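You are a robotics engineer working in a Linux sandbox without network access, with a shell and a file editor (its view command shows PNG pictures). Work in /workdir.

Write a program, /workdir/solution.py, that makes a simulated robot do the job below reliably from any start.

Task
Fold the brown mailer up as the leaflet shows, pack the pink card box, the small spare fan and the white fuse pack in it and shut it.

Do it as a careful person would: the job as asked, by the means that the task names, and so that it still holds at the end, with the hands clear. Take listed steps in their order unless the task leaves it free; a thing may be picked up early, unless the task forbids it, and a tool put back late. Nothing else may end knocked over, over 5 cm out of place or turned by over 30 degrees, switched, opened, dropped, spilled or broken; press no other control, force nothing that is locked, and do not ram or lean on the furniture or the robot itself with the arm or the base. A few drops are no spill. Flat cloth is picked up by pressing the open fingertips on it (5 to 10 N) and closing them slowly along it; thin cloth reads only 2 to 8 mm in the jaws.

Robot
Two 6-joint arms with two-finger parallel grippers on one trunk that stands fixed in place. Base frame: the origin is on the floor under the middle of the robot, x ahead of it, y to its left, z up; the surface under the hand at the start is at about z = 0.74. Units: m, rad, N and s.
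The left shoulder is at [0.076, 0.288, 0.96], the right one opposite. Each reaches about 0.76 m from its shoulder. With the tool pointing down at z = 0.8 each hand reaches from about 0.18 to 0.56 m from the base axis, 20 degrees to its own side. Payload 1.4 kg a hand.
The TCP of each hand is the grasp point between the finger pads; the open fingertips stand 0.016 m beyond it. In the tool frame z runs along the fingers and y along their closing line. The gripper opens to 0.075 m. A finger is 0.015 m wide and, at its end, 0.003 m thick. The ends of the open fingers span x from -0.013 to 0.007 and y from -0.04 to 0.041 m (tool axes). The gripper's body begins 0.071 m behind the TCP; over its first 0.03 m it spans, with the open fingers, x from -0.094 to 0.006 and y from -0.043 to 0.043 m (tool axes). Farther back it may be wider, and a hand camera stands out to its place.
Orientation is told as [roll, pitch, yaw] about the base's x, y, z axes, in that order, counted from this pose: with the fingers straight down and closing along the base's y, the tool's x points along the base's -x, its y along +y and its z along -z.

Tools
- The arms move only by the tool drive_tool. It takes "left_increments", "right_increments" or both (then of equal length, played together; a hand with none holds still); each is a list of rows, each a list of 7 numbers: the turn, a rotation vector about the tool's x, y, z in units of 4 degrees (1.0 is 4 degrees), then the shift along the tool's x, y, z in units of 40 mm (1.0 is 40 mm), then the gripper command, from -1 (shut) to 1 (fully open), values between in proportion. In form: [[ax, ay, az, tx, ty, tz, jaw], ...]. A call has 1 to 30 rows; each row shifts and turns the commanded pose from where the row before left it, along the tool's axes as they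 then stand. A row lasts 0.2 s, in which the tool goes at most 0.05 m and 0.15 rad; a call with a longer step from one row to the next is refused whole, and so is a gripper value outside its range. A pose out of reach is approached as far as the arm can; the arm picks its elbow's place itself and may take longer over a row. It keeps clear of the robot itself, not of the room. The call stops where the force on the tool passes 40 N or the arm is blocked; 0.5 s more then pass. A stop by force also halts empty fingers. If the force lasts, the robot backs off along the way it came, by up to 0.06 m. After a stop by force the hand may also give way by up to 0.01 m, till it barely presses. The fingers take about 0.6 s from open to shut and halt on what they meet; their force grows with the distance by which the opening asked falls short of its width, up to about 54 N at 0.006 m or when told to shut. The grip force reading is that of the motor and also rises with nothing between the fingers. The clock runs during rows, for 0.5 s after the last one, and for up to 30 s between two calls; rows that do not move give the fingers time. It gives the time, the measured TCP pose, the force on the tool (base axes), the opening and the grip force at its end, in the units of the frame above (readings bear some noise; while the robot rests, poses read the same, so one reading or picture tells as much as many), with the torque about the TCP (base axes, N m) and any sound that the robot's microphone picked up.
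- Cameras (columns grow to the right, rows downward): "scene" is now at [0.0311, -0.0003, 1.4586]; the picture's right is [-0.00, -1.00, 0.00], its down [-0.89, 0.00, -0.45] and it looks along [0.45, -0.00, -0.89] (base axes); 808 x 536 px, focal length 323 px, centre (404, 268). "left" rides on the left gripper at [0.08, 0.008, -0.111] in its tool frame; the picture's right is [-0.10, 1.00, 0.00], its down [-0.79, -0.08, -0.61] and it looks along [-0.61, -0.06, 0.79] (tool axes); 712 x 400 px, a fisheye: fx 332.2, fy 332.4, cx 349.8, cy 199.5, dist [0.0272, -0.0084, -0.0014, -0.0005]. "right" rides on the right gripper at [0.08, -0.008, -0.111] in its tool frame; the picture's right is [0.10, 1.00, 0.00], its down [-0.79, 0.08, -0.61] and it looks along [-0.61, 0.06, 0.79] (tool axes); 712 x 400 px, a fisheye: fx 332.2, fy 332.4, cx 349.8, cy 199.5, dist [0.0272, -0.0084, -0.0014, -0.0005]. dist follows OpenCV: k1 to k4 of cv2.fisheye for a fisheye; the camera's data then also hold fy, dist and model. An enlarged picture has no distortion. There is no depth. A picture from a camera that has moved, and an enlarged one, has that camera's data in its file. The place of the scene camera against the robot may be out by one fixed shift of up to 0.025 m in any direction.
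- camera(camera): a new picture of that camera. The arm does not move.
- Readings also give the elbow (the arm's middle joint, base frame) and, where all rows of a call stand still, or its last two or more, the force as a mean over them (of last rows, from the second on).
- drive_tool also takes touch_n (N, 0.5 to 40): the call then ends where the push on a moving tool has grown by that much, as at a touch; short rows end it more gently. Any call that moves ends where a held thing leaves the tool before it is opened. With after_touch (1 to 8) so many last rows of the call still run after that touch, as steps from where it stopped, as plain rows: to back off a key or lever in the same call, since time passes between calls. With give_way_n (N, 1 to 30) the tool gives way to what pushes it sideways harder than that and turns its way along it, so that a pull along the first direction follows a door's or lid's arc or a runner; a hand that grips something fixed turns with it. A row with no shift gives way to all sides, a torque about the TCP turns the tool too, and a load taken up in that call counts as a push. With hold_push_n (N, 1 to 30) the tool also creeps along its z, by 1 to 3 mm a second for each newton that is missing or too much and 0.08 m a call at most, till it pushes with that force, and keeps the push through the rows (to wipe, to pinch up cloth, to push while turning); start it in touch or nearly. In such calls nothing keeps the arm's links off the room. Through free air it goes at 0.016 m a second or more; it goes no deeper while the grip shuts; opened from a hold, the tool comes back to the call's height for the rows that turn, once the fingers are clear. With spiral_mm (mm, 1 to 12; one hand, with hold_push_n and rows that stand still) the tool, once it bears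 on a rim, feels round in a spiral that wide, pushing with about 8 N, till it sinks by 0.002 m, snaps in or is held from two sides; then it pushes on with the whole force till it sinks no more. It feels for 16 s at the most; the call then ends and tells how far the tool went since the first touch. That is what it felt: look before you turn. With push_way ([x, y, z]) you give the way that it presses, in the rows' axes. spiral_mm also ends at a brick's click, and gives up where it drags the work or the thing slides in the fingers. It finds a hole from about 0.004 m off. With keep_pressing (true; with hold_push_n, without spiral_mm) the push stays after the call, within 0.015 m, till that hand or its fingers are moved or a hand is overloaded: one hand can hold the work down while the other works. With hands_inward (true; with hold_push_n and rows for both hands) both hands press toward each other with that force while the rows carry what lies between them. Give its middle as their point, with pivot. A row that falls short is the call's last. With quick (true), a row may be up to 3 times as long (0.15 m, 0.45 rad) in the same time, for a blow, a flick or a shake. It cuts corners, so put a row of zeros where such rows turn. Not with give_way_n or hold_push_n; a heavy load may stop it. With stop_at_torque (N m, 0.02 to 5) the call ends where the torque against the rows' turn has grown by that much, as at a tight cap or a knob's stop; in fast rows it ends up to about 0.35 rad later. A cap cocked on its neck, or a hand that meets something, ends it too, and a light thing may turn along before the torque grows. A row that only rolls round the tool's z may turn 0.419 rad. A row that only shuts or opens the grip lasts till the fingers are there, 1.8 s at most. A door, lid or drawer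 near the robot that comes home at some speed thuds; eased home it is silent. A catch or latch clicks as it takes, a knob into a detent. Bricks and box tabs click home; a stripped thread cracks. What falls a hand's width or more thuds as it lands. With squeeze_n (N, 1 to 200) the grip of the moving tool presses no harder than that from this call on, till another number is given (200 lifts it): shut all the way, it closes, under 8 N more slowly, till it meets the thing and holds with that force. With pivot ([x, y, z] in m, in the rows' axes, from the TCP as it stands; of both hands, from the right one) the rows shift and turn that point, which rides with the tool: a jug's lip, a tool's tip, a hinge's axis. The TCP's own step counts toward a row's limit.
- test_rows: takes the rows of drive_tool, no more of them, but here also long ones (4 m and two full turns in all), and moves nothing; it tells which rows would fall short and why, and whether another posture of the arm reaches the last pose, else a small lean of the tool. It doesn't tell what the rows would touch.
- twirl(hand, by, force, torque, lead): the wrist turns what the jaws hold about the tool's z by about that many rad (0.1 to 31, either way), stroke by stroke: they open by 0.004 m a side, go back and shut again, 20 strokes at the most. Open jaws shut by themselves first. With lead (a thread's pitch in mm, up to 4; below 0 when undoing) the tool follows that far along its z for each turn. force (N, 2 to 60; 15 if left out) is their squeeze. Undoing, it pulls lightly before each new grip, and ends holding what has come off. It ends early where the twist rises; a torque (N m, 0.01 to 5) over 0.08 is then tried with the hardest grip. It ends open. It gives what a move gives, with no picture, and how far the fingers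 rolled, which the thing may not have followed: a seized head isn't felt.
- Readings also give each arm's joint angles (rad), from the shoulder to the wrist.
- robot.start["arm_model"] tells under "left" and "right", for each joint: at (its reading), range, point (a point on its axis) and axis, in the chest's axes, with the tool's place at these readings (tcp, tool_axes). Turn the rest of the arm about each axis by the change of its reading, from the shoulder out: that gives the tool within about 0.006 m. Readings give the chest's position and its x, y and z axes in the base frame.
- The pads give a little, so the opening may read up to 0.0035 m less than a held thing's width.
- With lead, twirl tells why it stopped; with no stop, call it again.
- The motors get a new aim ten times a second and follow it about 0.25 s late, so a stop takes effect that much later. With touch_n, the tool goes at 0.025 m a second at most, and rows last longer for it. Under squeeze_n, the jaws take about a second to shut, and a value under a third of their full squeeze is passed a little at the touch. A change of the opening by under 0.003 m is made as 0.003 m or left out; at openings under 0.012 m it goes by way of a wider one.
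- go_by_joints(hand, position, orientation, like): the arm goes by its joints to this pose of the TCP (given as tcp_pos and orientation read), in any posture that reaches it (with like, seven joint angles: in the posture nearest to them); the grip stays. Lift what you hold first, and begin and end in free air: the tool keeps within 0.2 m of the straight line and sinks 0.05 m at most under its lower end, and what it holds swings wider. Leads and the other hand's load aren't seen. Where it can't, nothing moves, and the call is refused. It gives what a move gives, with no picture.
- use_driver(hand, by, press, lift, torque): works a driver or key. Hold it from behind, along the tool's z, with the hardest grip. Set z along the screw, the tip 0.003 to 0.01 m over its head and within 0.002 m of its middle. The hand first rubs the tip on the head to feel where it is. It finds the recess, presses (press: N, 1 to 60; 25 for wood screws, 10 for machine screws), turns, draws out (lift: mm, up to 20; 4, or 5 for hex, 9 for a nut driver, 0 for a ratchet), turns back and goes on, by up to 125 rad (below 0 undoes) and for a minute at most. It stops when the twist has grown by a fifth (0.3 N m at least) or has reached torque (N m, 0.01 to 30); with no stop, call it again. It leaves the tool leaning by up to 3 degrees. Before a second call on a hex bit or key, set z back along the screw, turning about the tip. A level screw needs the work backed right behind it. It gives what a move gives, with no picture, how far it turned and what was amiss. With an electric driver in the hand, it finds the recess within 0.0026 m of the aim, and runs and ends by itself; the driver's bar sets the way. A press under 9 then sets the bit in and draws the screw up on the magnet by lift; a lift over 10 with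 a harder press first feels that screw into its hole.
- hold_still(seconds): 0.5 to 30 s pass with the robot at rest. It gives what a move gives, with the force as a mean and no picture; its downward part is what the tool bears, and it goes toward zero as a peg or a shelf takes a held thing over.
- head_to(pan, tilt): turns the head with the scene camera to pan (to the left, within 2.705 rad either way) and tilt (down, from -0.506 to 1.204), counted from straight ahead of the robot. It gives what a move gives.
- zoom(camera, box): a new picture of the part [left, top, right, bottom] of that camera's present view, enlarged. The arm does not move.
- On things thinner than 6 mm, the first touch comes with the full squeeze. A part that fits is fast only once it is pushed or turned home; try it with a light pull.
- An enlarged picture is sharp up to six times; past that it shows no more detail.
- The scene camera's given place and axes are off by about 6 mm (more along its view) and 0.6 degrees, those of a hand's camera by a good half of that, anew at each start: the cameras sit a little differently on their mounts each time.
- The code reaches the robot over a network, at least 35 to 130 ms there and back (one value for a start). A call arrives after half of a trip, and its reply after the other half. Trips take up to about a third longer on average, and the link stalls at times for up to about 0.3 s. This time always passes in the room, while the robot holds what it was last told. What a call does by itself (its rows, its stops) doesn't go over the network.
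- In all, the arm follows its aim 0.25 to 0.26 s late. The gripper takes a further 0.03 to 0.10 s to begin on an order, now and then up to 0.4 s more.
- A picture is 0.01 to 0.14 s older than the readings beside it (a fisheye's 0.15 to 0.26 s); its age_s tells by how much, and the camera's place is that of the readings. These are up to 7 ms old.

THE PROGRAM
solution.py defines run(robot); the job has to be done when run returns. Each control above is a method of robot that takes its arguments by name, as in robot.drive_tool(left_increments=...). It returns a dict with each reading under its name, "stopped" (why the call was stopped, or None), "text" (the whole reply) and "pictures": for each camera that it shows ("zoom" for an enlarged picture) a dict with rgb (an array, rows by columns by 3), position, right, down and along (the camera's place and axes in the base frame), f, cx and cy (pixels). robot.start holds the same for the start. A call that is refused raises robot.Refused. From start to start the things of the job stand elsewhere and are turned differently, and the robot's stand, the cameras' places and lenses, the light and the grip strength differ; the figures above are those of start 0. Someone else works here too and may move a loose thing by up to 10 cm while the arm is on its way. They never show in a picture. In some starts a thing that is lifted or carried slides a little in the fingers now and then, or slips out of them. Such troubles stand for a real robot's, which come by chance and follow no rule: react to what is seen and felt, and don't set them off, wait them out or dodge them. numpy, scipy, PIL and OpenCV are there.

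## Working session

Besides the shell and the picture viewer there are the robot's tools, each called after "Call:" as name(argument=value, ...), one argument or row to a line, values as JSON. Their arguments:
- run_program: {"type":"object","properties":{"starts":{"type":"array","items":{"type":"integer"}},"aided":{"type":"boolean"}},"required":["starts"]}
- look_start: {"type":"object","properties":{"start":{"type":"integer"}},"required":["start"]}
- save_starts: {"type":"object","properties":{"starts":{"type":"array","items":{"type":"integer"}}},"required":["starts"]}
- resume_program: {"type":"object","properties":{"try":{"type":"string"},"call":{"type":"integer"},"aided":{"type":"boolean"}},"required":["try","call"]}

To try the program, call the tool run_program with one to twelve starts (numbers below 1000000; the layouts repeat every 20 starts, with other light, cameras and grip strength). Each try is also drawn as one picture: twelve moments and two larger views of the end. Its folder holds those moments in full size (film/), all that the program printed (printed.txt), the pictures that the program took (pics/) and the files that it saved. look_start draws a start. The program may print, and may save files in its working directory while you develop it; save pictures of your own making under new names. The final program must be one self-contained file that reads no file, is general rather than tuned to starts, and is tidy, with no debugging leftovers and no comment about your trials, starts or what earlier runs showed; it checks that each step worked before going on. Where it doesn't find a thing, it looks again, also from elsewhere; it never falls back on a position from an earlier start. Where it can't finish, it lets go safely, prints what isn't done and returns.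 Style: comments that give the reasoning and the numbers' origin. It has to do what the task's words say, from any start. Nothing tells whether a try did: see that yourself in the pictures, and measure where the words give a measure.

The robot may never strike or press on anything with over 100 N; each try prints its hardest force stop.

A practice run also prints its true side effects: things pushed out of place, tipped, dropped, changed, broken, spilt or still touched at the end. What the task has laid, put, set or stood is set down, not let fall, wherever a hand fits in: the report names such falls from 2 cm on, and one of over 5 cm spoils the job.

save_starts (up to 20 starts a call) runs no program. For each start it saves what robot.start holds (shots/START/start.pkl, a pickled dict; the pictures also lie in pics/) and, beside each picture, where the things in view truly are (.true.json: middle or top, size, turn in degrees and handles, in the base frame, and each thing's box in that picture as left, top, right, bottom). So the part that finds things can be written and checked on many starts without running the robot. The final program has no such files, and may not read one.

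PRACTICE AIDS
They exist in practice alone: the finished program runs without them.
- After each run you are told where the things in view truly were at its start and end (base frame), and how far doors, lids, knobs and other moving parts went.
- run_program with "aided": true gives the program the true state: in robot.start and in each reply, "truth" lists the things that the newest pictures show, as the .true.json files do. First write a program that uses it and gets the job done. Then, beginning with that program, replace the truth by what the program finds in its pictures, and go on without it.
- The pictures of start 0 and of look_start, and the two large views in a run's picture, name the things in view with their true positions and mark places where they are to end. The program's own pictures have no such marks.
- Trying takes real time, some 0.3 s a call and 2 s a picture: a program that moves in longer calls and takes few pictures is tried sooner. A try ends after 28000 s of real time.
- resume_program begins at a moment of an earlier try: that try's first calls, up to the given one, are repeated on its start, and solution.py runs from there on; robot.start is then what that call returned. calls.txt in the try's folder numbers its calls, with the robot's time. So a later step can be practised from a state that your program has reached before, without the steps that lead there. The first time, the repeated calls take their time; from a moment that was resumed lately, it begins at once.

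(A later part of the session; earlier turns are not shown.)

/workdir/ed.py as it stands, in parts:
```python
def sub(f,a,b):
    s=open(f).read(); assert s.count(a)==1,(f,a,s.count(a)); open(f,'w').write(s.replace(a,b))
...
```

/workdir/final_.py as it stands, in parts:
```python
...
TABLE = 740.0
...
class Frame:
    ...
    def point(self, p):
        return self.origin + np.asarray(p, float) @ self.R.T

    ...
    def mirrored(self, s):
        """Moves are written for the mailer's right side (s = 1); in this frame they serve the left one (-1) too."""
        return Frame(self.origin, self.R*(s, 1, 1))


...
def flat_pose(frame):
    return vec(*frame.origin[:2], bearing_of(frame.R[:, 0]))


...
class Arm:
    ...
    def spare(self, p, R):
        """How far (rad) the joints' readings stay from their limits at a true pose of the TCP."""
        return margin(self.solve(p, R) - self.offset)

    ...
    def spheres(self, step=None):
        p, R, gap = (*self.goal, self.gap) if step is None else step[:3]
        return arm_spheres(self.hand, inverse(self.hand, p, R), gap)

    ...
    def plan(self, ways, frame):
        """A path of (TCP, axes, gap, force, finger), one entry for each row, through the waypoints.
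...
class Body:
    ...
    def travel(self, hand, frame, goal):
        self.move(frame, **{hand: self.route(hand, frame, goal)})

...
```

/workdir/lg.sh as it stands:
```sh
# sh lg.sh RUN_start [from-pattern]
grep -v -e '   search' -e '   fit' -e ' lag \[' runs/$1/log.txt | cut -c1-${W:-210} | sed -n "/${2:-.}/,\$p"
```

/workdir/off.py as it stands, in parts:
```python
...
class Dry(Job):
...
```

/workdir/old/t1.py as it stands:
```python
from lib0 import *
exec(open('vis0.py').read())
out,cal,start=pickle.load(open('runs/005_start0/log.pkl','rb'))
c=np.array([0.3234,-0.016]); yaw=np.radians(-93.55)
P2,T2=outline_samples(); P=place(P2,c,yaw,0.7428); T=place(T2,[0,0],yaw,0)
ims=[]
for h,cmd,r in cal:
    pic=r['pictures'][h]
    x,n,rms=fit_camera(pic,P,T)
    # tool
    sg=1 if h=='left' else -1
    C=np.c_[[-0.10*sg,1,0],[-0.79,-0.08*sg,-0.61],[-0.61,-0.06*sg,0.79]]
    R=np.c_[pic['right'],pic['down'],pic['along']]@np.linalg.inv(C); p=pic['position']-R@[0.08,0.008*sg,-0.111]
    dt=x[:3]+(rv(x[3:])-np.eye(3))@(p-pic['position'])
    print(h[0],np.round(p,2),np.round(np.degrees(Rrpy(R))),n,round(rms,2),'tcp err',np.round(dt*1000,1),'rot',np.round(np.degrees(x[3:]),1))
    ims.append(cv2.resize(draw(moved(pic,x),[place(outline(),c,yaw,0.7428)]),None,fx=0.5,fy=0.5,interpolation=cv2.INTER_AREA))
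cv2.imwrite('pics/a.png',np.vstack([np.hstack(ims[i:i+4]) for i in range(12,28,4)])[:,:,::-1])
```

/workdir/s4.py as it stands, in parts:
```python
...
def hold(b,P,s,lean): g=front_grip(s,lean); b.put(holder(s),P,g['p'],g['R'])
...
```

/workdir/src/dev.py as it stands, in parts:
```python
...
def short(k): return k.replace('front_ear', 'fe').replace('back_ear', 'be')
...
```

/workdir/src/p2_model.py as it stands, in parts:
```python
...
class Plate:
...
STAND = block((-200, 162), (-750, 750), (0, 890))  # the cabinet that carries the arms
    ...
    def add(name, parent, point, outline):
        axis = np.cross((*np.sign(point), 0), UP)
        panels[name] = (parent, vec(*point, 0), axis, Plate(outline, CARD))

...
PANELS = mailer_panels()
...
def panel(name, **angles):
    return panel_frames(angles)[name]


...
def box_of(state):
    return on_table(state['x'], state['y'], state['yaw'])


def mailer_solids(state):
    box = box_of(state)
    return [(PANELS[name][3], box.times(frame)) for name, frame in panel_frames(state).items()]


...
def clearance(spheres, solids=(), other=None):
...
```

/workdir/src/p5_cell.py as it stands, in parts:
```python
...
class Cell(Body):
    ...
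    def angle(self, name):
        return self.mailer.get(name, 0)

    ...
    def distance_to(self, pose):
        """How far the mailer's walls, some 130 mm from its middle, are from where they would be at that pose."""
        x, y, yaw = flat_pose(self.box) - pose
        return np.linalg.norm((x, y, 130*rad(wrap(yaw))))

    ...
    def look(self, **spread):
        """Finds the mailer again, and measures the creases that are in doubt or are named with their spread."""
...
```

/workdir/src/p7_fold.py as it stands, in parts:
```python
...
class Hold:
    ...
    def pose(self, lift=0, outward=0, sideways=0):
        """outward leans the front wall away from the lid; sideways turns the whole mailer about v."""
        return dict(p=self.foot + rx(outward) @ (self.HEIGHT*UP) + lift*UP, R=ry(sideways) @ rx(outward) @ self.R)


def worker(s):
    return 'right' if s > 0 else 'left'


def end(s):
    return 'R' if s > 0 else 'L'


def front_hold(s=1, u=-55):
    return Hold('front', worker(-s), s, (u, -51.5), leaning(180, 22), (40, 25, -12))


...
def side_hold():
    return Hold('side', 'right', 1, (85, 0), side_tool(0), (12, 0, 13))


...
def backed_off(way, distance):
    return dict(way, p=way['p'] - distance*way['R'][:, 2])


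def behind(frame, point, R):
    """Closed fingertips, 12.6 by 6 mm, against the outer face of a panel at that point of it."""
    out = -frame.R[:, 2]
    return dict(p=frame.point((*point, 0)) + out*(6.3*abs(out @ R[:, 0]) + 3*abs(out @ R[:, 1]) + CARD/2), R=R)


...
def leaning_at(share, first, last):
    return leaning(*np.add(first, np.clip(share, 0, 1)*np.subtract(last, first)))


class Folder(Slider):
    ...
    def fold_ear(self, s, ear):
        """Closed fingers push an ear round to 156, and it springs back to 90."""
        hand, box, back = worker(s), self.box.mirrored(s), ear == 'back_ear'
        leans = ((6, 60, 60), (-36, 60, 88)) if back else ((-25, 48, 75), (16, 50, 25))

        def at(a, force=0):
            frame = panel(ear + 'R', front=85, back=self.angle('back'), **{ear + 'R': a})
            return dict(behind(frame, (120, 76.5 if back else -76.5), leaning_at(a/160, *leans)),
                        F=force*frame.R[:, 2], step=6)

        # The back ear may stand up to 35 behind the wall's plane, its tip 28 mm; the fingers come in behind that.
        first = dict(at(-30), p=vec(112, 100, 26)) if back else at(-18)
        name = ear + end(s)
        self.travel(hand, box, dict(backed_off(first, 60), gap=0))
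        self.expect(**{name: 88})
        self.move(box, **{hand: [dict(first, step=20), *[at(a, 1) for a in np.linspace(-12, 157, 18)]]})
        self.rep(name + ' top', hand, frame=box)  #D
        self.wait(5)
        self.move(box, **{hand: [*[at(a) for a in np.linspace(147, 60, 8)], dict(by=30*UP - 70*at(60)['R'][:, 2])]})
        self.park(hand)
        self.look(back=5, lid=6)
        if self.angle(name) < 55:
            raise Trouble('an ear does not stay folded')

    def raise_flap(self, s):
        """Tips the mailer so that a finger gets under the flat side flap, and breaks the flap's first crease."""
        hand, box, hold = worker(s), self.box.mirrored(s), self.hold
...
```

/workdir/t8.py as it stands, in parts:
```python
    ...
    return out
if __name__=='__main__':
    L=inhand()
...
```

```bash
cd /workdir; sh lg.sh 099_start205 | head -80; ls runs/099_start205 runs/099_start205/pics | head -60; sh lg.sh 097_start205 '== 6' | head -40
```

```text
   seen #2 wrong0 n195 x=459(-14.7) y=39(-3.2) yaw=-102(-1.5)
   seen #3 wrong0 n117 x=459(-14.8) y=38(-3.7) yaw=-102(-1.5)
919 pinched wall r[85,-4,26] g8.6 F[-1,2,-1] x=474 y=42 yaw=-101 front=88 beL=-14 back=88 lid=-18 innerR=99 topR=81 beR=90 outerR=90 feR=90
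934 carried r[85,0,29] g8.6 F[0,-1,-1] x=480 y=-56 z=4 yaw=-80
   held [460.2 -61.6 -80.8]
   seen #4 wrong22 n174 x=465(-14.5) y=-59(-2.8) yaw=-81(-1.0) back=89(+0.8) lid=-20(-1.7)
956 back_earL top l[59,29,20] g0.0 F[-1,2,-2] x=474 y=-58 z=1 beL=153
   seen #5 wrong34 n217 x=459(-15.4) y=-62(-3.4) yaw=-81(-1.2) beL=89(-0.3) back=89(+0.8) lid=-19(-0.3)
994 piece 10 l[99,-21,29] g0.0 F[-3,2,-1] r[-85,-6,21] g8.6 F[-1,-1,-10] feL=72 beL=89
{'z': 0.6, 'tilt': 0, 'front_earL': 72.5, 'front': 88.4, 'outerL': 0.5, 'back_earL': 89.1, 'back': 88.6, 'wingL': 0.4, 'lid': -18.5} [ 98.4 -20.9  29.2]
997 piece 11 l[93,-18,30] g0.0 F[-3,2,0] r[-85,-6,21] g8.6 F[0,-1,-11] feL=83
{'z': 0.6, 'tilt': 0, 'front_earL': 83.1, 'front': 88.4, 'outerL': 0.5, 'back_earL': 89.1, 'back': 88.7, 'wingL': 0.4, 'lid': -18.5} [ 92.2 -19.1  29.3]
1001 piece 12 l[94,-14,29] g0.0 F[-5,3,-2] r[-85,-6,21] g8.6 F[0,-1,-10] feL=80
{'z': 1.6, 'tilt': 1, 'front_earL': 79.8, 'front': 88.5, 'outerL': 0.5, 'back_earL': 89.0, 'back': 88.7, 'wingL': 0.4, 'lid': -18.5} [ 85.8 -18.4  29.4]
1005 piece 13 l[95,-11,27] g0.0 F[-7,3,-2] r[-86,-6,22] g8.6 F[0,0,-10] x=477 y=-61 z=3 tilt=2 feL=76
{'z': 2.6, 'tilt': 2, 'front_earL': 76.4, 'front': 88.5, 'outerL': 0.5, 'back_earL': 89.0, 'back': 88.7, 'wingL': 0.4, 'lid': -18.5} [ 79.4 -18.9  29.3]
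1008 piece 14 l[75,-22,29] g0.0 F[-2,3,-1] r[-86,-6,22] g8.6 F[-1,-1,-12] feL=113
{'z': 1.6, 'tilt': 1, 'front_earL': 113.0, 'front': 88.5, 'outerL': 0.3, 'back_earL': 89.0, 'back': 88.7, 'wingL': 0.4, 'lid': -18.5} [ 73.2 -20.5  29.2]
runs/099_start205:
calls.txt
film
film.png
log.txt
pics
printed.txt
solution.py
truth.pkl

runs/099_start205/pics:
392_scene.json
392_scene.png
393_zoom.json
393_zoom.png
396_zoom.json
396_zoom.png
403_zoom.json
403_zoom.png
414_zoom.json
414_zoom.png
419_zoom.json
419_zoom.png
421_left.json
421_left.png
423_right.json
423_right.png
425_zoom.json
425_zoom.png
427_left.json
427_left.png
429_right.json
429_right.png
431_zoom.json
431_zoom.png
433_left.json
433_left.png
435_right.json
435_right.png
437_zoom.json
437_zoom.png
439_left.json
439_left.png
442_right.json
442_right.png
444_zoom.json
444_zoom.png
446_left.json
446_left.png
448_right.json
448_right.png
== 6 fold the left side
   seen #95 wrong0 n198 x=459(-14.7) y=39(-3.2) yaw=-102(-1.5)
   seen #96 wrong0 n118 x=459(-14.8) y=38(-3.7) yaw=-102(-1.5)
918 pinched wall r[85,-2,27] g8.6 F[-2,2,-3] 
934 carried r[85,0,29] g8.6 F[0,1,-1] x=477 y=-56 yaw=-80 back=88
   held [459.4 -61.7 -80.6]
   seen #97 wrong34 n200 x=462(-14.8) y=-60(-3.9) yaw=-81(-0.8) back=91(+2.1) lid=-23(-4.1)
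956 back_earL top l[60,31,21] g0.0 F[-1,1,-2] x=475 y=-58 beL=147
   seen #98 wrong33 n213 x=459(-15.7) y=-62(-4.3) yaw=-81(-1.1) beL=85(-0.1) back=89(+0.8) lid=-19(-0.4)
994 front_earL top l[59,-37,29] g0.0 F[-2,2,-2] x=484 y=-75 yaw=-83 beL=85 feL=-3
   seen #99 wrong238 n183 x=467(-15.6) y=-79(-3.7) yaw=-84(-1.0) feL=88(+77.3) back=91(+3.1) lid=-25(-1.0)
MARK earsL 1014.1
   seen #100 wrong1149 n129 x=461(-14.8) y=-76(-5.3) yaw=-84(-1.3) outerL=1(-2.5) back=90(+1.7) lid=-20(+4.1)
1048 flap x=476 y=-71 wingL=27 lid=-24 topL=34 outerL=3 feL=11
1048 TROUBLE the side flap does not stay up l[-541,-189,210] g0.0 F[2,-3,1] r[84,-5,23] g8.6 F[-1,2,-10] 
['attempt:2090', '<lambda>:2068', 'fold_side:1742', 'raise_flap:1646']
   seen #101 wrong1280 n153 x=461(-15.6) y=-76(-3.3) yaw=-83(-0.3)
   seen #102 wrong1275 n141 x=461(-15.7) y=-76(-3.2) yaw=-83(-0.4)
1071 pinched wall r[85,1,30] g8.6 F[-1,2,0] x=478
1073 carried r[85,0,30] g8.6 F[0,0,-2] x=476 y=-56 yaw=-80
   held [460.7 -60.1 -80.7]
   seen #103 wrong1352 n140 x=460(-15.9) y=-60(-3.6) yaw=-81(-0.9) back=91(+2.4) lid=-23(+0.2)
MARK earsL 1076.5
   seen #104 wrong891 n125 x=456(-15.9) y=-60(-3.6) yaw=-80(-0.5) outerL=16(+13.1) back=91(+2.4) lid=-23(+0.8)
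1110 flap x=472 topL=36
1110 TROUBLE the side flap does not stay up l[-537,-149,211] g0.0 F[-1,0,2] r[84,-2,25] g8.6 F[-2,2,-12] 
['attempt:2090', '<lambda>:2068', 'fold_side:1742', 'raise_flap:1646']
   seen #105 wrong829 n162 x=457(-15.2) y=-60(-3.8) yaw=-80(+0.2)
   seen #106 wrong924 n127 x=456(-15.8) y=-60(-3.7) yaw=-80(-0.5)
1134 pinched wall r[86,3,32] g8.6 F[-1,2,-1] 
1135 carried r[85,0,31] g8.6 F[0,0,-2] x=475
   held [461.3 -59.9 -81.1]
   seen #107 wrong914 n113 x=459(-15.7) y=-60(-3.8) yaw=-81(-1.0) back=91(+2.4) lid=-22(+1.2)
MARK earsL 1138.9
   seen #108 wrong894 n117 x=457(-15.7) y=-60(-4.1) yaw=-81(-0.3) outerL=13(+9.6) back=91(+2.7) lid=-23(+0.5)
1173 flap x=473
1173 TROUBLE the side flap does not stay up l[-534,-159,211] g0.0 F[0,-1,1] r[85,0,27] g8.6 F[-1,2,-11] 
['attempt:2090', '<lambda>:2068', 'fold_side:1742', 'raise_flap:1646']
   seen #109 wrong846 n145 x=458(-15.2) y=-60(-3.8) yaw=-80(-0.5)
   seen #110 wrong830 n126 x=457(-15.8) y=-60(-3.7) yaw=-81(-1.1)
```

```bash
cd /workdir; cat > t15.py <<'E'
from off import *
def table(leans,back_ear,lid,hand='left',s=-1,pose=(460,-60,-81),show=True,r=120):
    c=CD; c.mailer=dict(x=pose[0],y=pose[1],yaw=pose[2],front=88,back=88,lid=lid,back_earL=89,back_earR=89)
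    box=c.box.mirrored(s); arm=c.arms[hand]; ear='back_ear' if back_ear else 'front_ear'; W={}
    for a in np.linspace(-18,157,15):
        frame=panel(ear+'R',front=85,back=88,**{ear+'R':a})
        w=dict(behind(frame,(r,76.5 if back_ear else -76.5),leaning_at(a/160,*leans)),gap=0,n=1)
        st=arm.plan([w],box)[-1]; S=arm.spheres(st)
        m=dict(c.mailer); m[ear+end(s)]=a
        d={n:clearance(S,[sol]) for n,sol in zip(PANELS,mailer_solids(m))}
        d['table']=(S[:,2]-S[:,3]).min()-TABLE; d['q']=100*arm.spare(*st[:2])
        d[ear+end(s)]=clearance(S[16:][S[16:,2]>TABLE+45],[mailer_solids(m)[list(PANELS).index(ear+end(s))]])
        for k,v in d.items(): W[k]=min(W.get(k,999),v)
        if show: print(round(a),' '.join(f'{short(k)}:{v:.0f}' for k,v in sorted(d.items(),key=lambda e:e[1])[:6]))
    return W
CD=Dry(5)
if __name__=='__main__':
  for lid in (-18,-5):
    print('lid',lid); table(((-25,48,75),(16,50,25)),False,lid)
  print('back'); table(((6,60,60),(-36,60,88)),True,-18)
E
python3 t15.py
```

```text
lid -18
-18 feL:5 outerL:21 table:21 topL:26 front:26 base:27
-6 feL:7 outerL:19 table:22 topL:25 base:27 innerL:27
7 feL:6 outerL:20 table:22 topL:24 innerL:28 base:29
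20 feL:4 outerL:20 table:23 topL:24 innerL:28 base:30
32 feL:3 outerL:20 table:23 topL:25 base:28 innerL:30
44 feL:4 outerL:21 table:24 base:25 front:26 topL:27
57 feL:5 outerL:21 wingL:22 front:23 base:23 beL:24
70 feL:5 wingL:15 beL:17 front:21 base:21 outerL:21
82 wingL:6 feL:6 beL:11 base:22 outerL:22 front:22
94 wingL:-3 beL:6 feL:6 base:22 outerL:22 front:22
107 wingL:-1 beL:4 feL:6 lid:19 base:21 outerL:21
120 wingL:3 feL:5 beL:9 lid:13 front:20 base:21
132 feL:5 lid:10 wingL:10 beL:11 front:18 base:21
144 feL:5 wingL:9 front:15 beL:15 lid:17 back:18
157 wingL:4 feL:5 lid:10 front:10 tuck:15 beL:16
lid -5
-18 feL:5 outerL:21 table:21 topL:26 front:26 base:27
-6 feL:7 outerL:19 table:22 topL:25 base:27 innerL:27
7 feL:6 outerL:20 table:22 topL:24 innerL:28 base:29
20 feL:4 outerL:20 table:23 topL:24 innerL:28 base:30
32 feL:3 outerL:20 table:23 topL:25 base:28 innerL:30
44 feL:4 outerL:21 table:24 wingL:25 base:25 front:26
57 feL:5 wingL:18 outerL:21 front:23 base:23 beL:24
70 feL:5 wingL:9 beL:17 front:21 base:21 outerL:21
82 wingL:1 feL:6 beL:11 base:22 outerL:22 front:22
94 wingL:-10 beL:6 feL:6 base:22 outerL:22 front:22
107 wingL:-13 beL:4 feL:6 lid:17 tuck:20 base:21
120 wingL:-10 feL:5 lid:7 beL:9 tuck:20 front:20
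132 wingL:-4 lid:-0 feL:5 beL:11 front:18 tuck:18
144 lid:5 wingL:5 feL:5 front:15 beL:15 back:18
157 feL:5 lid:10 front:10 wingL:11 tuck:15 beL:16
back
-18 beL:5 outerL:18 table:21 wingL:23 topL:24 innerL:24
-6 beL:8 outerL:18 wingL:20 table:21 topL:21 innerL:24
7 beL:12 outerL:18 wingL:20 table:21 topL:21 innerL:25
20 beL:15 outerL:19 table:22 topL:22 wingL:22 innerL:25
32 beL:11 outerL:19 table:22 topL:22 wingL:23 innerL:25
44 beL:12 outerL:20 wingL:20 table:23 topL:26 innerL:26
57 beL:15 outerL:20 wingL:21 back:22 base:23 table:23
70 beL:17 base:20 outerL:20 wingL:21 back:22 table:23
82 wingL:17 beL:19 back:21 base:21 outerL:21 table:24
94 wingL:12 beL:16 back:17 base:21 outerL:21 lid:24
107 wingL:7 beL:13 back:17 base:21 outerL:21 lid:24
120 wingL:7 back:15 beL:18 lid:20 base:21 outerL:21
132 wingL:7 back:11 beL:13 lid:19 base:21 outerL:23
144 wingL:6 back:8 beL:9 lid:16 base:21 outerL:24
157 wingL:4 beL:4 back:5 lid:15 base:21 feL:23
```

```bash
cd /workdir; grep -h -A1 "back_ear. top" runs/08[0-9]_*/log.txt runs/097_*/log.txt | grep -o "lid=-\?[0-9]*" | sort | uniq -c | sort -k2.5n | tr '\n' ' '; cat > t16.py <<'E'
from off import *
from scipy.optimize import differential_evolution, minimize
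c=Dry(5); names=list(PANELS)
def setup(s,lid,dp=(0,0,0)):
    pose=np.add((465,40,-100) if s>0 else (460,-60,-81),dp)
    m=dict(x=pose[0],y=pose[1],yaw=pose[2],front=88,back=85 if s>0 else 89,lid=lid,back_earL=89 if s<0 else 0,back_earR=89)
    box=box_of(m); hold=front_hold() if s>0 else side_hold()
    other=c.arms[hold.hand]; st=other.plan([dict(hold.pose(0,hold.outward),gap=2,n=1)],box.mirrored(hold.s))[-1]
    return s,m,box.mirrored(s),other.spheres(st)
CASES=[setup(s,lid) for s in (1,-1) for lid in (-24,-15,-8)]
AS=np.linspace(-18,157,11)
PRE=[[dict(zip(names,mailer_solids({**m,'front_ear'+end(s):a}))) for a in AS] for s,m,_,_ in CASES]
FR=[panel('front_earR',front=85,front_earR=a) for a in AS]
def ev(leans,show=False):
    W={}
    for (s,m,box,other),pre in zip(CASES,PRE):
        arm=c.arms[worker(s)]; e=end(s)
        for a,sol,frame in zip(AS,pre,FR):
            w=behind(frame,(120,-76.5),leaning_at(a/160,*leans)); R=box.R@w['R']*(1,s,1); p=box.point(w['p'])-16*R[:,2]
            S=arm.spheres((p,R,0)); d={n:clearance(S,[sol[n]]) for n in ('wing'+e,'lid','tuck','back','front','outer'+e,'inner'+e)}
            hi=S[np.linalg.norm(S[:,:3]-p-16*R[:,2],axis=1)>22]
            d['be']=clearance(hi,[sol['back_ear'+e]])+5; d['fe']=clearance(hi,[sol['front_ear'+e]])+9
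            d['table']=(S[:,2]-S[:,3]).min()-TABLE; d['q']=100*arm.spare(p,R); d['hands']=clearance(S,(),other)-8; d['stand']=clearance(S,[STAND])-10
            for k,v in d.items(): W[k]=min(W.get(k,(999,)),(v,s,round(a),m['lid']))
    if show: print(np.round(leans).tolist(),[(k,round(v[0]),*v[1:]) for k,v in sorted(W.items(),key=lambda e:e[1])[:8]])
    v=np.array([w[0] for w in W.values()]); return np.log(np.exp(-v/2).sum())*2
if __name__=='__main__':
  ev(((-25,48,75),(16,50,25)),True)
  for x0 in ([-25,48,75,16,50,25],[-25,48,75,0,50,0],[-25,48,40,-10,45,0],[-25,40,90,30,50,90]):
    r=minimize(lambda x: ev(x.reshape(2,3)),np.array(x0,float),method='Nelder-Mead',options=dict(maxfev=350,initial_simplex=np.vstack([x0,x0+12*np.eye(6)])))
    ev(r.x.reshape(2,3),True)
E
time python3 t16.py
```

```text
      1 lid=-14       1 lid=-15       1 lid=-27       2 lid=-24       2 lid=-26       2 lid=-30       3 lid=-23       4 lid=-25       6 lid=-17       9 lid=-18      12 lid=-22      13 lid=-21      14 lid=-19      19 lid=-20 [[-25, 48, 75], [16, 50, 25]] [('wingL', -13, -1, 104, -8), ('wingR', -5, 1, 104, -8), ('lid', 2, -1, 140, -8), ('be', 8, -1, 104, -24), ('front', 10, 1, 157, -24), ('fe', 12, 1, 34, -24), ('tuck', 15, -1, 157, -24), ('back', 19, -1, 140, -24)]
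[[-42.0, 57.0, 72.0], [11.0, 54.0, 3.0]] [('fe', 9, -1, 157, -24), ('wingL', 9, -1, 87, -8), ('front', 10, 1, 157, -24), ('stand', 12, 1, -18, -24), ('be', 14, -1, 104, -24), ('innerL', 15, -1, 157, -24), ('innerR', 15, 1, 157, -24), ('wingR', 17, 1, 87, -8)]
[[-51.0, 45.0, 53.0], [11.0, 53.0, 4.0]] [('fe', 10, -1, 157, -24), ('front', 10, 1, 157, -24), ('wingL', 14, -1, 157, -8), ('wingR', 15, 1, 157, -8), ('be', 16, -1, 87, -24), ('outerL', 18, -1, 0, -24), ('outerR', 18, 1, 0, -24), ('innerL', 19, -1, 157, -24)]
[[-55.0, 49.0, 62.0], [10.0, 36.0, 1.0]] [('front', 9, 1, 157, -24), ('fe', 12, 1, 157, -24), ('wingL', 13, -1, 87, -8), ('lid', 14, -1, 140, -8), ('tuck', 14, -1, 140, -8), ('be', 15, -1, 87, -24), ('stand', 16, 1, -18, -24), ('hands', 17, 1, 157, -24)]
[[-34.0, 48.0, 102.0], [-5.0, 54.0, 114.0]] [('front', 7, -1, 157, -24), ('be', 9, -1, 157, -24), ('wingL', 11, -1, 157, -8), ('wingR', 14, 1, 157, -8), ('fe', 14, -1, 157, -24), ('outerL', 17, -1, 157, -24), ('innerL', 17, -1, 157, -24), ('outerR', 17, 1, 157, -24)]
real	4m22.739s
user	4m22.201s
sys	0m0.177s
```

```bash
cd /workdir; cat ed.py; python3 - <<'E'
from ed import *
sub(F,"""        leans = ((6, 60, 60), (-36, 60, 88)) if back else ((-25, 48, 75), (16, 50, 25))
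""","""        leans = ((6, 60, 60), (-36, 60, 88)) if back else ((-48, 45, 54), (11, 50, 4))
""")
sub(F,"""        name = ear + end(s)
        self.travel(hand, box, dict(backed_off(first, 60), gap=0))
""","""        name, before = ear + end(s), flat_pose(self.box)
        self.travel(hand, box, dict(backed_off(first, 60), gap=0))
""")
sub(F,"""        self.look(back=5, lid=6)
        if self.angle(name) < 55:
""","""        self.look(back=5, lid=6)
        # An ear in front of the flat side flap is hard to see. If the mailer gave way, the fingers may have missed it.
        if self.distance_to(before) > 12:
            self.mailer[name] = 0
        if self.angle(name) < 55:
""")
E
cat t1.py; python3 - <<'E'
from t16 import *
ev(((-48,45,54),(11,50,4)),True)
E
time python3 t1.py 5 2 0
```

```text
def sub(f,a,b):
    s=open(f).read(); assert s.count(a)==1,(f,a,s.count(a)); open(f,'w').write(s.replace(a,b))
def cut(f,a,z,b):
    s=open(f).read(); i=s.index(a); j=len(s) if z is None else s.index(z,i); open(f,'w').write(s[:i]+b+s[j:])
K,M,S,O,C,L,F,P,J,D=['src/'+n for n in ('p1_kin.py','p2_model.py','p3_see.py','p4_motion.py','p5_cell.py','p6_slide.py','p7_fold.py','p8_pack.py','p9_job.py','dev.py')]
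from off import *
import off
def go(n):
    c=Dry(n); tab=c.table
    def T(view):
        t=fake_table(tab.edge)
        for p,f in mailer_solids(c.mailer)+[i.solid() for i in c.items if i.pose is not None]:
            t.bare[p.distance(f,(MAP+1.4*UP).reshape(-1,3)).reshape(MAP.shape[:2])<0]=0
        return t
    class TT(Table):
        def __new__(cls,view=None): return T(view) if view is None and busy else object.__new__(cls)
    off.fit_item=lambda v,i,p:p
    off.Table=lambda v:(setattr(off,'Table',Table),T(v),setattr(off,'Table',fn))[1]; fn=off.Table
    for name,step in c.steps()[1:]:
        t=time.time(); r=c.robot.rows
        try: step()
        except Trouble as e: print(n,name,'TROUBLE',e,traceback.format_exc().split('\n')[3::3]); break
        print(n,name,round(time.time()-t),round((c.robot.rows-r)*.2),c.show())
    off.Table=Table
for n in map(int,sys.argv[1:]): go(n)
[[-48, 45, 54], [11, 50, 4]] [('front', 8, 1, 157, -24), ('fe', 10, 1, 157, -24), ('lid', 14, -1, 157, -8), ('wingL', 15, -1, 87, -8), ('be', 15, -1, 87, -24), ('wingR', 18, 1, 157, -8), ('outerL', 18, -1, 0, -24), ('outerR', 18, 1, 0, -24)]
   aside black [471. 259. -20.] -> [408. 354. -90.] 270 0
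5 move the things out of the way 1 25 ql:26@grip black walls:34@grip black stand:58@grip black hands:250@
   window 250 290
   stroke [531.3   4.2  63.1] -> [414.1 -54.9   3.1] [ 73.  209.3] [ -60 -115] [False, False]
      l lag [ 0.1 -0.   0. ] along 0.0 off [0. 0. 0.]
      r lag [0.1 0.  0.1] along -0.0 off [0. 0. 0.]
      l lag [ 0.  -0.   0.6] along 0.0 off [ 0.  -0.  -0.6]
      r lag [0.  0.  0.6] along -0.0 off [ 0.1  0.  -0.5]
      l lag [ 0.  -0.   0.6] along 0.0 off [ 0.1 -0.  -0.6]
      r lag [0.  0.  0.6] along -0.0 off [ 0.1  0.  -0.5]
      l lag [0.  0.  0.6] along 0.0 off [ 0.1 -0.  -0.6]
      r lag [0.  0.  0.6] along -0.0 off [ 0.1  0.  -0.5]
      l lag [0.  0.  0.6] along 0.0 off [ 0.1 -0.  -0.6]
      r lag [ 0.  -0.   0.6] along -0.0 off [ 0.1  0.  -0.5]
      l lag [0.  0.  0.6] along 0.0 off [ 0.1 -0.  -0.6]
      r lag [ 0.  -0.   0.6] along -0.0 off [ 0.1  0.  -0.5]
      l lag [-0.   0.   0.6] along -0.0 off [ 0.1 -0.  -0.6]
      r lag [-0.  -0.   0.6] along 0.0 off [ 0.1  0.  -0.5]
      l lag [-0.  -0.   0.6] along -0.0 off [ 0.1 -0.  -0.6]
      r lag [-0.  -0.   0.6] along 0.0 off [ 0.1  0.  -0.5]
      l lag [-0.  -0.   0.6] along -0.0 off [ 0.1 -0.  -0.6]
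      r lag [-0.   0.   0.6] along 0.0 off [ 0.1  0.  -0.5]
      end lags [-0.  -0.   0.6] [-0.   0.   0.6] off by 0 9 9
   stroke [414.1 -54.9   3.1] -> [366.7  76.2 -56.9] [-73.  209.3] [133.2 -53.3] [False, False]
      l lag [ 0.1 -0.   0. ] along 0.1 off [0. 0. 0.]
      r lag [0.1 0.  0. ] along -0.0 off [0. 0. 0.]
      l lag [ 0.  -0.   0.6] along 0.0 off [ 0.  -0.  -0.6]
      r lag [0.  0.  0.6] along -0.0 off [ 0.   0.  -0.6]
      l lag [0.  0.  0.6] along 0.0 off [ 0.1 -0.  -0.6]
      r lag [0.  0.  0.6] along -0.0 off [ 0.1  0.  -0.6]
      l lag [0.  0.  0.6] along 0.0 off [ 0.1 -0.  -0.6]
      r lag [0.  0.  0.6] along -0.0 off [ 0.1  0.  -0.6]
      l lag [0.  0.  0.6] along 0.0 off [ 0.1 -0.  -0.6]
      r lag [0.  0.  0.6] along -0.0 off [ 0.1  0.  -0.6]
      l lag [0.  0.  0.6] along 0.0 off [ 0.1 -0.  -0.6]
      r lag [0.  0.  0.6] along -0.0 off [ 0.1  0.  -0.6]
      l lag [0.  0.  0.6] along 0.0 off [ 0.1 -0.  -0.6]
      r lag [0.  0.  0.6] along 0.0 off [ 0.1  0.  -0.6]
      l lag [-0.   0.   0.6] along 0.0 off [ 0.1 -0.  -0.6]
      r lag [-0.   0.   0.6] along 0.0 off [ 0.1  0.  -0.6]
      l lag [-0.   0.   0.6] along -0.0 off [ 0.1 -0.  -0.6]
      r lag [-0.   0.   0.6] along 0.0 off [ 0.1  0.  -0.6]
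      end lags [-0.   0.   0.6] [-0.   0.   0.6] off by 0 9 9
   stroke [366.7  76.2 -56.9] -> [382.   0. -87.] [-133.2   53.3] [133.2 -53.3] [False, False]
      l lag [ 0.1 -0.   0. ] along -0.0 off [0. 0. 0.]
      r lag [0.1 0.  0. ] along 0.0 off [0. 0. 0.]
      l lag [ 0.  -0.   0.6] along 0.0 off [ 0.  -0.  -0.6]
      r lag [0.  0.  0.6] along 0.0 off [ 0.1  0.  -0.6]
      l lag [ 0.  -0.   0.6] along 0.0 off [ 0.1 -0.  -0.6]
      r lag [0.  0.  0.6] along -0.0 off [ 0.1  0.  -0.6]
      l lag [ 0.  -0.   0.6] along 0.0 off [ 0.1 -0.  -0.6]
      r lag [ 0.  -0.   0.6] along 0.0 off [ 0.1  0.  -0.6]
      l lag [ 0.  -0.   0.6] along 0.0 off [ 0.1 -0.  -0.6]
      r lag [-0.  -0.   0.6] along 0.0 off [ 0.1  0.  -0.6]
      l lag [-0.  -0.   0.6] along 0.0 off [ 0.1 -0.  -0.6]
      r lag [-0.  -0.   0.6] along 0.0 off [ 0.1  0.  -0.6]
      l lag [-0.  -0.   0.6] along 0.0 off [ 0.1 -0.  -0.6]
      r lag [-0.  -0.   0.6] along 0.0 off [ 0.1  0.  -0.6]
      end lags [-0.  -0.   0.6] [-0.  -0.   0.6] off by 0 7 7
5 fold the front wall 11 354 qr:7@slid ql:12@slid walls:27@front top hands:44@sweep 132 f3.5
   held [ 369.9  -14.9 -106. ]
5 crease the back wall 1 65 qr:26@carried walls:27@base up ql:28@front stand:56@front
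   held [ 394.9   20.  -131. ]
5 fold the back wall 2 83 ql:18@carried qr:19@carried walls:22@carried stand:56@sweep 153 f1.0
   held [ 464.9   40.  -100. ]
5 fold the right side 4 160 stand:9@back_earR top qr:19@carried ql:21@held hands:24@roll 160
   held [459.9 -60.  -81. ]
5 fold the left side 4 182 stand:6@back_earL top ql:20@carried qr:28@light 0 hands:31@roll 160
   held [464.9 -20.  -90. ]
   CLOSE right 10 24 1
   in hand (array([ 0.,  0., -6.]), np.float64(2.0))
5 pack the pink card box 3 67 walls:11@carried qr:27@carried stand:59@carried hands:329@grip pink
   in hand (array([ 0.,  0., -6.]), np.float64(2.0))
5 pack the small spare fan 1 45 ql:13@grip black walls:27@grip black stand:57@grip pink hands:351@grip black
   in hand (array([ 0.,  0., -6.]), np.float64(2.0))
5 pack the white fuse pack 1 49 qr:25@grip white walls:27@grip black stand:59@grip black hands:357@grip white
   held [ 454.9   10.  -108. ]
5 fold the right wing 1 66 walls:26@carried qr:27@sweep 156 f1.5 ql:27@grip white hands:41@sweep 140 f1.5
   held [454.9 -10.  -72. ]
5 fold the left wing 2 76 ql:26@sweep 156 f1.5 walls:27@sweep 156 f1.5 qr:28@sweep 156 f1.5 hands:41@sweep 140 f1.5
   held [ 461.9   -0.1 -136. ]
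5 bend the tuck 3 76 qr:18@tuck 124 stand:25@tuck 124 walls:27@carried hands:163@lid preset
5 shut the lid 1 52 qr:26@lid preset walls:27@pressed stand:58@pressed hands:226@lid [ 60 116] [-0. -0.  0.]
   aside black [450. 184.  99.] -> [456. 354. 180.] 0 0
2 move the things out of the way 1 26 walls:-62@ ql:26@grip black stand:60@grip black hands:321@
   window 350 390
   stroke [ 495.9 -114.3 -109.4] -> [482.  -0. -87.] [-133.2  -53.3] [101 119] [False, False]
      l lag [ 0.1 -0.   0. ] along 0.1 off [0. 0. 0.]
      r lag [0.1 0.  0.1] along 0.0 off [0. 0. 0.]
      l lag [ 0.  -0.   0.6] along 0.0 off [ 0.1 -0.  -0.5]
      r lag [0.  0.  0.6] along 0.0 off [ 0.1  0.  -0.5]
      l lag [ 0.  -0.   0.6] along -0.0 off [ 0.1 -0.  -0.5]
      r lag [0.  0.  0.6] along 0.0 off [ 0.1  0.  -0.5]
      l lag [0.  0.  0.6] along -0.0 off [ 0.1 -0.  -0.5]
      r lag [0.  0.  0.6] along 0.0 off [ 0.1  0.  -0.5]
      l lag [0.  0.  0.6] along 0.0 off [ 0.1 -0.  -0.5]
      r lag [-0.   0.   0.6] along 0.0 off [ 0.1  0.  -0.5]
      l lag [0.  0.  0.6] along 0.0 off [ 0.1 -0.  -0.5]
      r lag [-0.   0.   0.6] along 0.0 off [ 0.1  0.  -0.5]
      l lag [0.  0.  0.6] along 0.0 off [ 0.1 -0.  -0.5]
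      r lag [-0.   0.   0.6] along 0.0 off [ 0.1  0.  -0.5]
      end lags [-0.   0.   0.6] [-0.   0.   0.6] off by 0 7 7
2 fold the front wall 3 164 walls:-52@grip black qr:10@slid ql:26@front top hands:44@sweep 132 f3.5
   held [ 399.9  -14.9 -106. ]
2 crease the back wall 1 68 qr:12@carried ql:19@carried walls:27@base up stand:57@base up
   held [ 424.9   20.  -131. ]
2 fold the back wall 2 84 qr:8@carried ql:15@carried walls:18@carried stand:47@carried
   held [ 464.9   40.  -100. ]
2 fold the right side 4 160 stand:9@back_earR top ql:17@held qr:19@carried hands:24@roll 160
   held [459.9 -60.  -81. ]
2 fold the left side 4 182 stand:6@back_earL top ql:20@carried qr:28@light 0 hands:31@roll 160
   held [464.9 -20.  -90. ]
   in hand (array([ 0.,  0., -6.]), np.float64(2.0))
2 pack the pink card box 3 72 qr:8@carried walls:27@carried stand:60@carried hands:329@grip pink
   CLOSE left -8 13 1
2 pack the small spare fan TROUBLE the left arm finds no free way ['         ~~~~^^', '  File "<string>", line 2028, in put_in', '  File "<string>", line 903, in route']
   aside black [ 427.  310. -158.] -> [408. 354. -90.] 270 0
   aside pink [ 430. -286.  121.] -> [ 408. -354.  180.] 0 0
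   aside white [ 508. -228.  112.] -> [ 516. -354.   90.] 90 15
0 move the things out of the way 3 66 ql:26@grip black walls:27@grip white qr:27@grip pink stand:57@grip pink
   window 219 240
   stroke [323.4 -16.2 -93.7] -> [341.5   0.  -87. ] [-133.2  -53.3] [101 119] [False, False]
      l lag [ 0.1 -0.   0. ] along 0.1 off [0. 0. 0.]
      r lag [0.1 0.  0. ] along 0.0 off [0. 0. 0.]
      l lag [ 0.  -0.   0.6] along 0.0 off [ 0.  -0.  -0.6]
      r lag [0.  0.  0.6] along 0.0 off [ 0.   0.  -0.6]
      l lag [ 0.  -0.   0.6] along -0.0 off [ 0.1 -0.  -0.6]
      r lag [0.  0.  0.6] along 0.0 off [ 0.1  0.  -0.6]
      l lag [0.  0.  0.6] along 0.0 off [ 0.1 -0.  -0.6]
      r lag [-0.   0.   0.6] along 0.0 off [ 0.1  0.  -0.6]
      end lags [0.  0.  0.6] [-0.   0.   0.6] off by 0 4 4
0 fold the front wall 2 136 qr:15@slid stand:20@slid ql:26@front top walls:27@front top
   held [ 369.9  -14.9 -106. ]
0 crease the back wall 1 65 qr:26@carried walls:27@base up ql:28@front stand:43@pinched wall
   held [ 394.9   20.  -131. ]
0 fold the back wall 2 83 ql:18@carried qr:19@carried walls:22@carried stand:56@sweep 153 f1.0
   held [ 464.9   40.  -100. ]
0 fold the right side 3 160 stand:9@back_earR top walls:10@carried qr:19@carried ql:21@held
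   held [459.9 -60.  -81. ]
0 fold the left side 4 182 walls:5@carried stand:6@back_earL top ql:20@carried qr:28@light 0
   held [464.9 -20.  -90. ]
   in hand (array([ 0.,  0., -6.]), np.float64(2.0))
0 pack the pink card box 1 61 qr:27@carried walls:27@carried stand:56@carried hands:329@grip pink
   in hand (array([ 0.,  0., -6.]), np.float64(2.0))
0 pack the small spare fan 1 45 ql:13@grip black walls:27@grip black stand:57@grip pink hands:351@grip black
   in hand (array([ 0.,  0., -6.]), np.float64(2.0))
0 pack the white fuse pack 1 47 walls:25@grip black qr:25@grip white stand:59@grip black hands:357@grip white
   held [ 454.9   10.  -108. ]
0 fold the right wing 1 66 walls:26@carried qr:27@sweep 156 f1.5 ql:27@grip white hands:41@sweep 140 f1.5
   held [454.9 -10.  -72. ]
0 fold the left wing 2 76 ql:26@sweep 156 f1.5 walls:27@sweep 156 f1.5 qr:28@sweep 156 f1.5 hands:41@sweep 140 f1.5
   held [ 461.9   -0.1 -136. ]
0 bend the tuck 2 76 qr:18@tuck 124 stand:25@tuck 124 walls:27@carried hands:163@lid preset
0 shut the lid 1 52 qr:26@lid preset walls:27@pressed stand:58@pressed hands:226@lid [ 60 116] [-0. -0.  0.]
real	1m21.919s
user	1m24.045s
sys	0m0.212s
```

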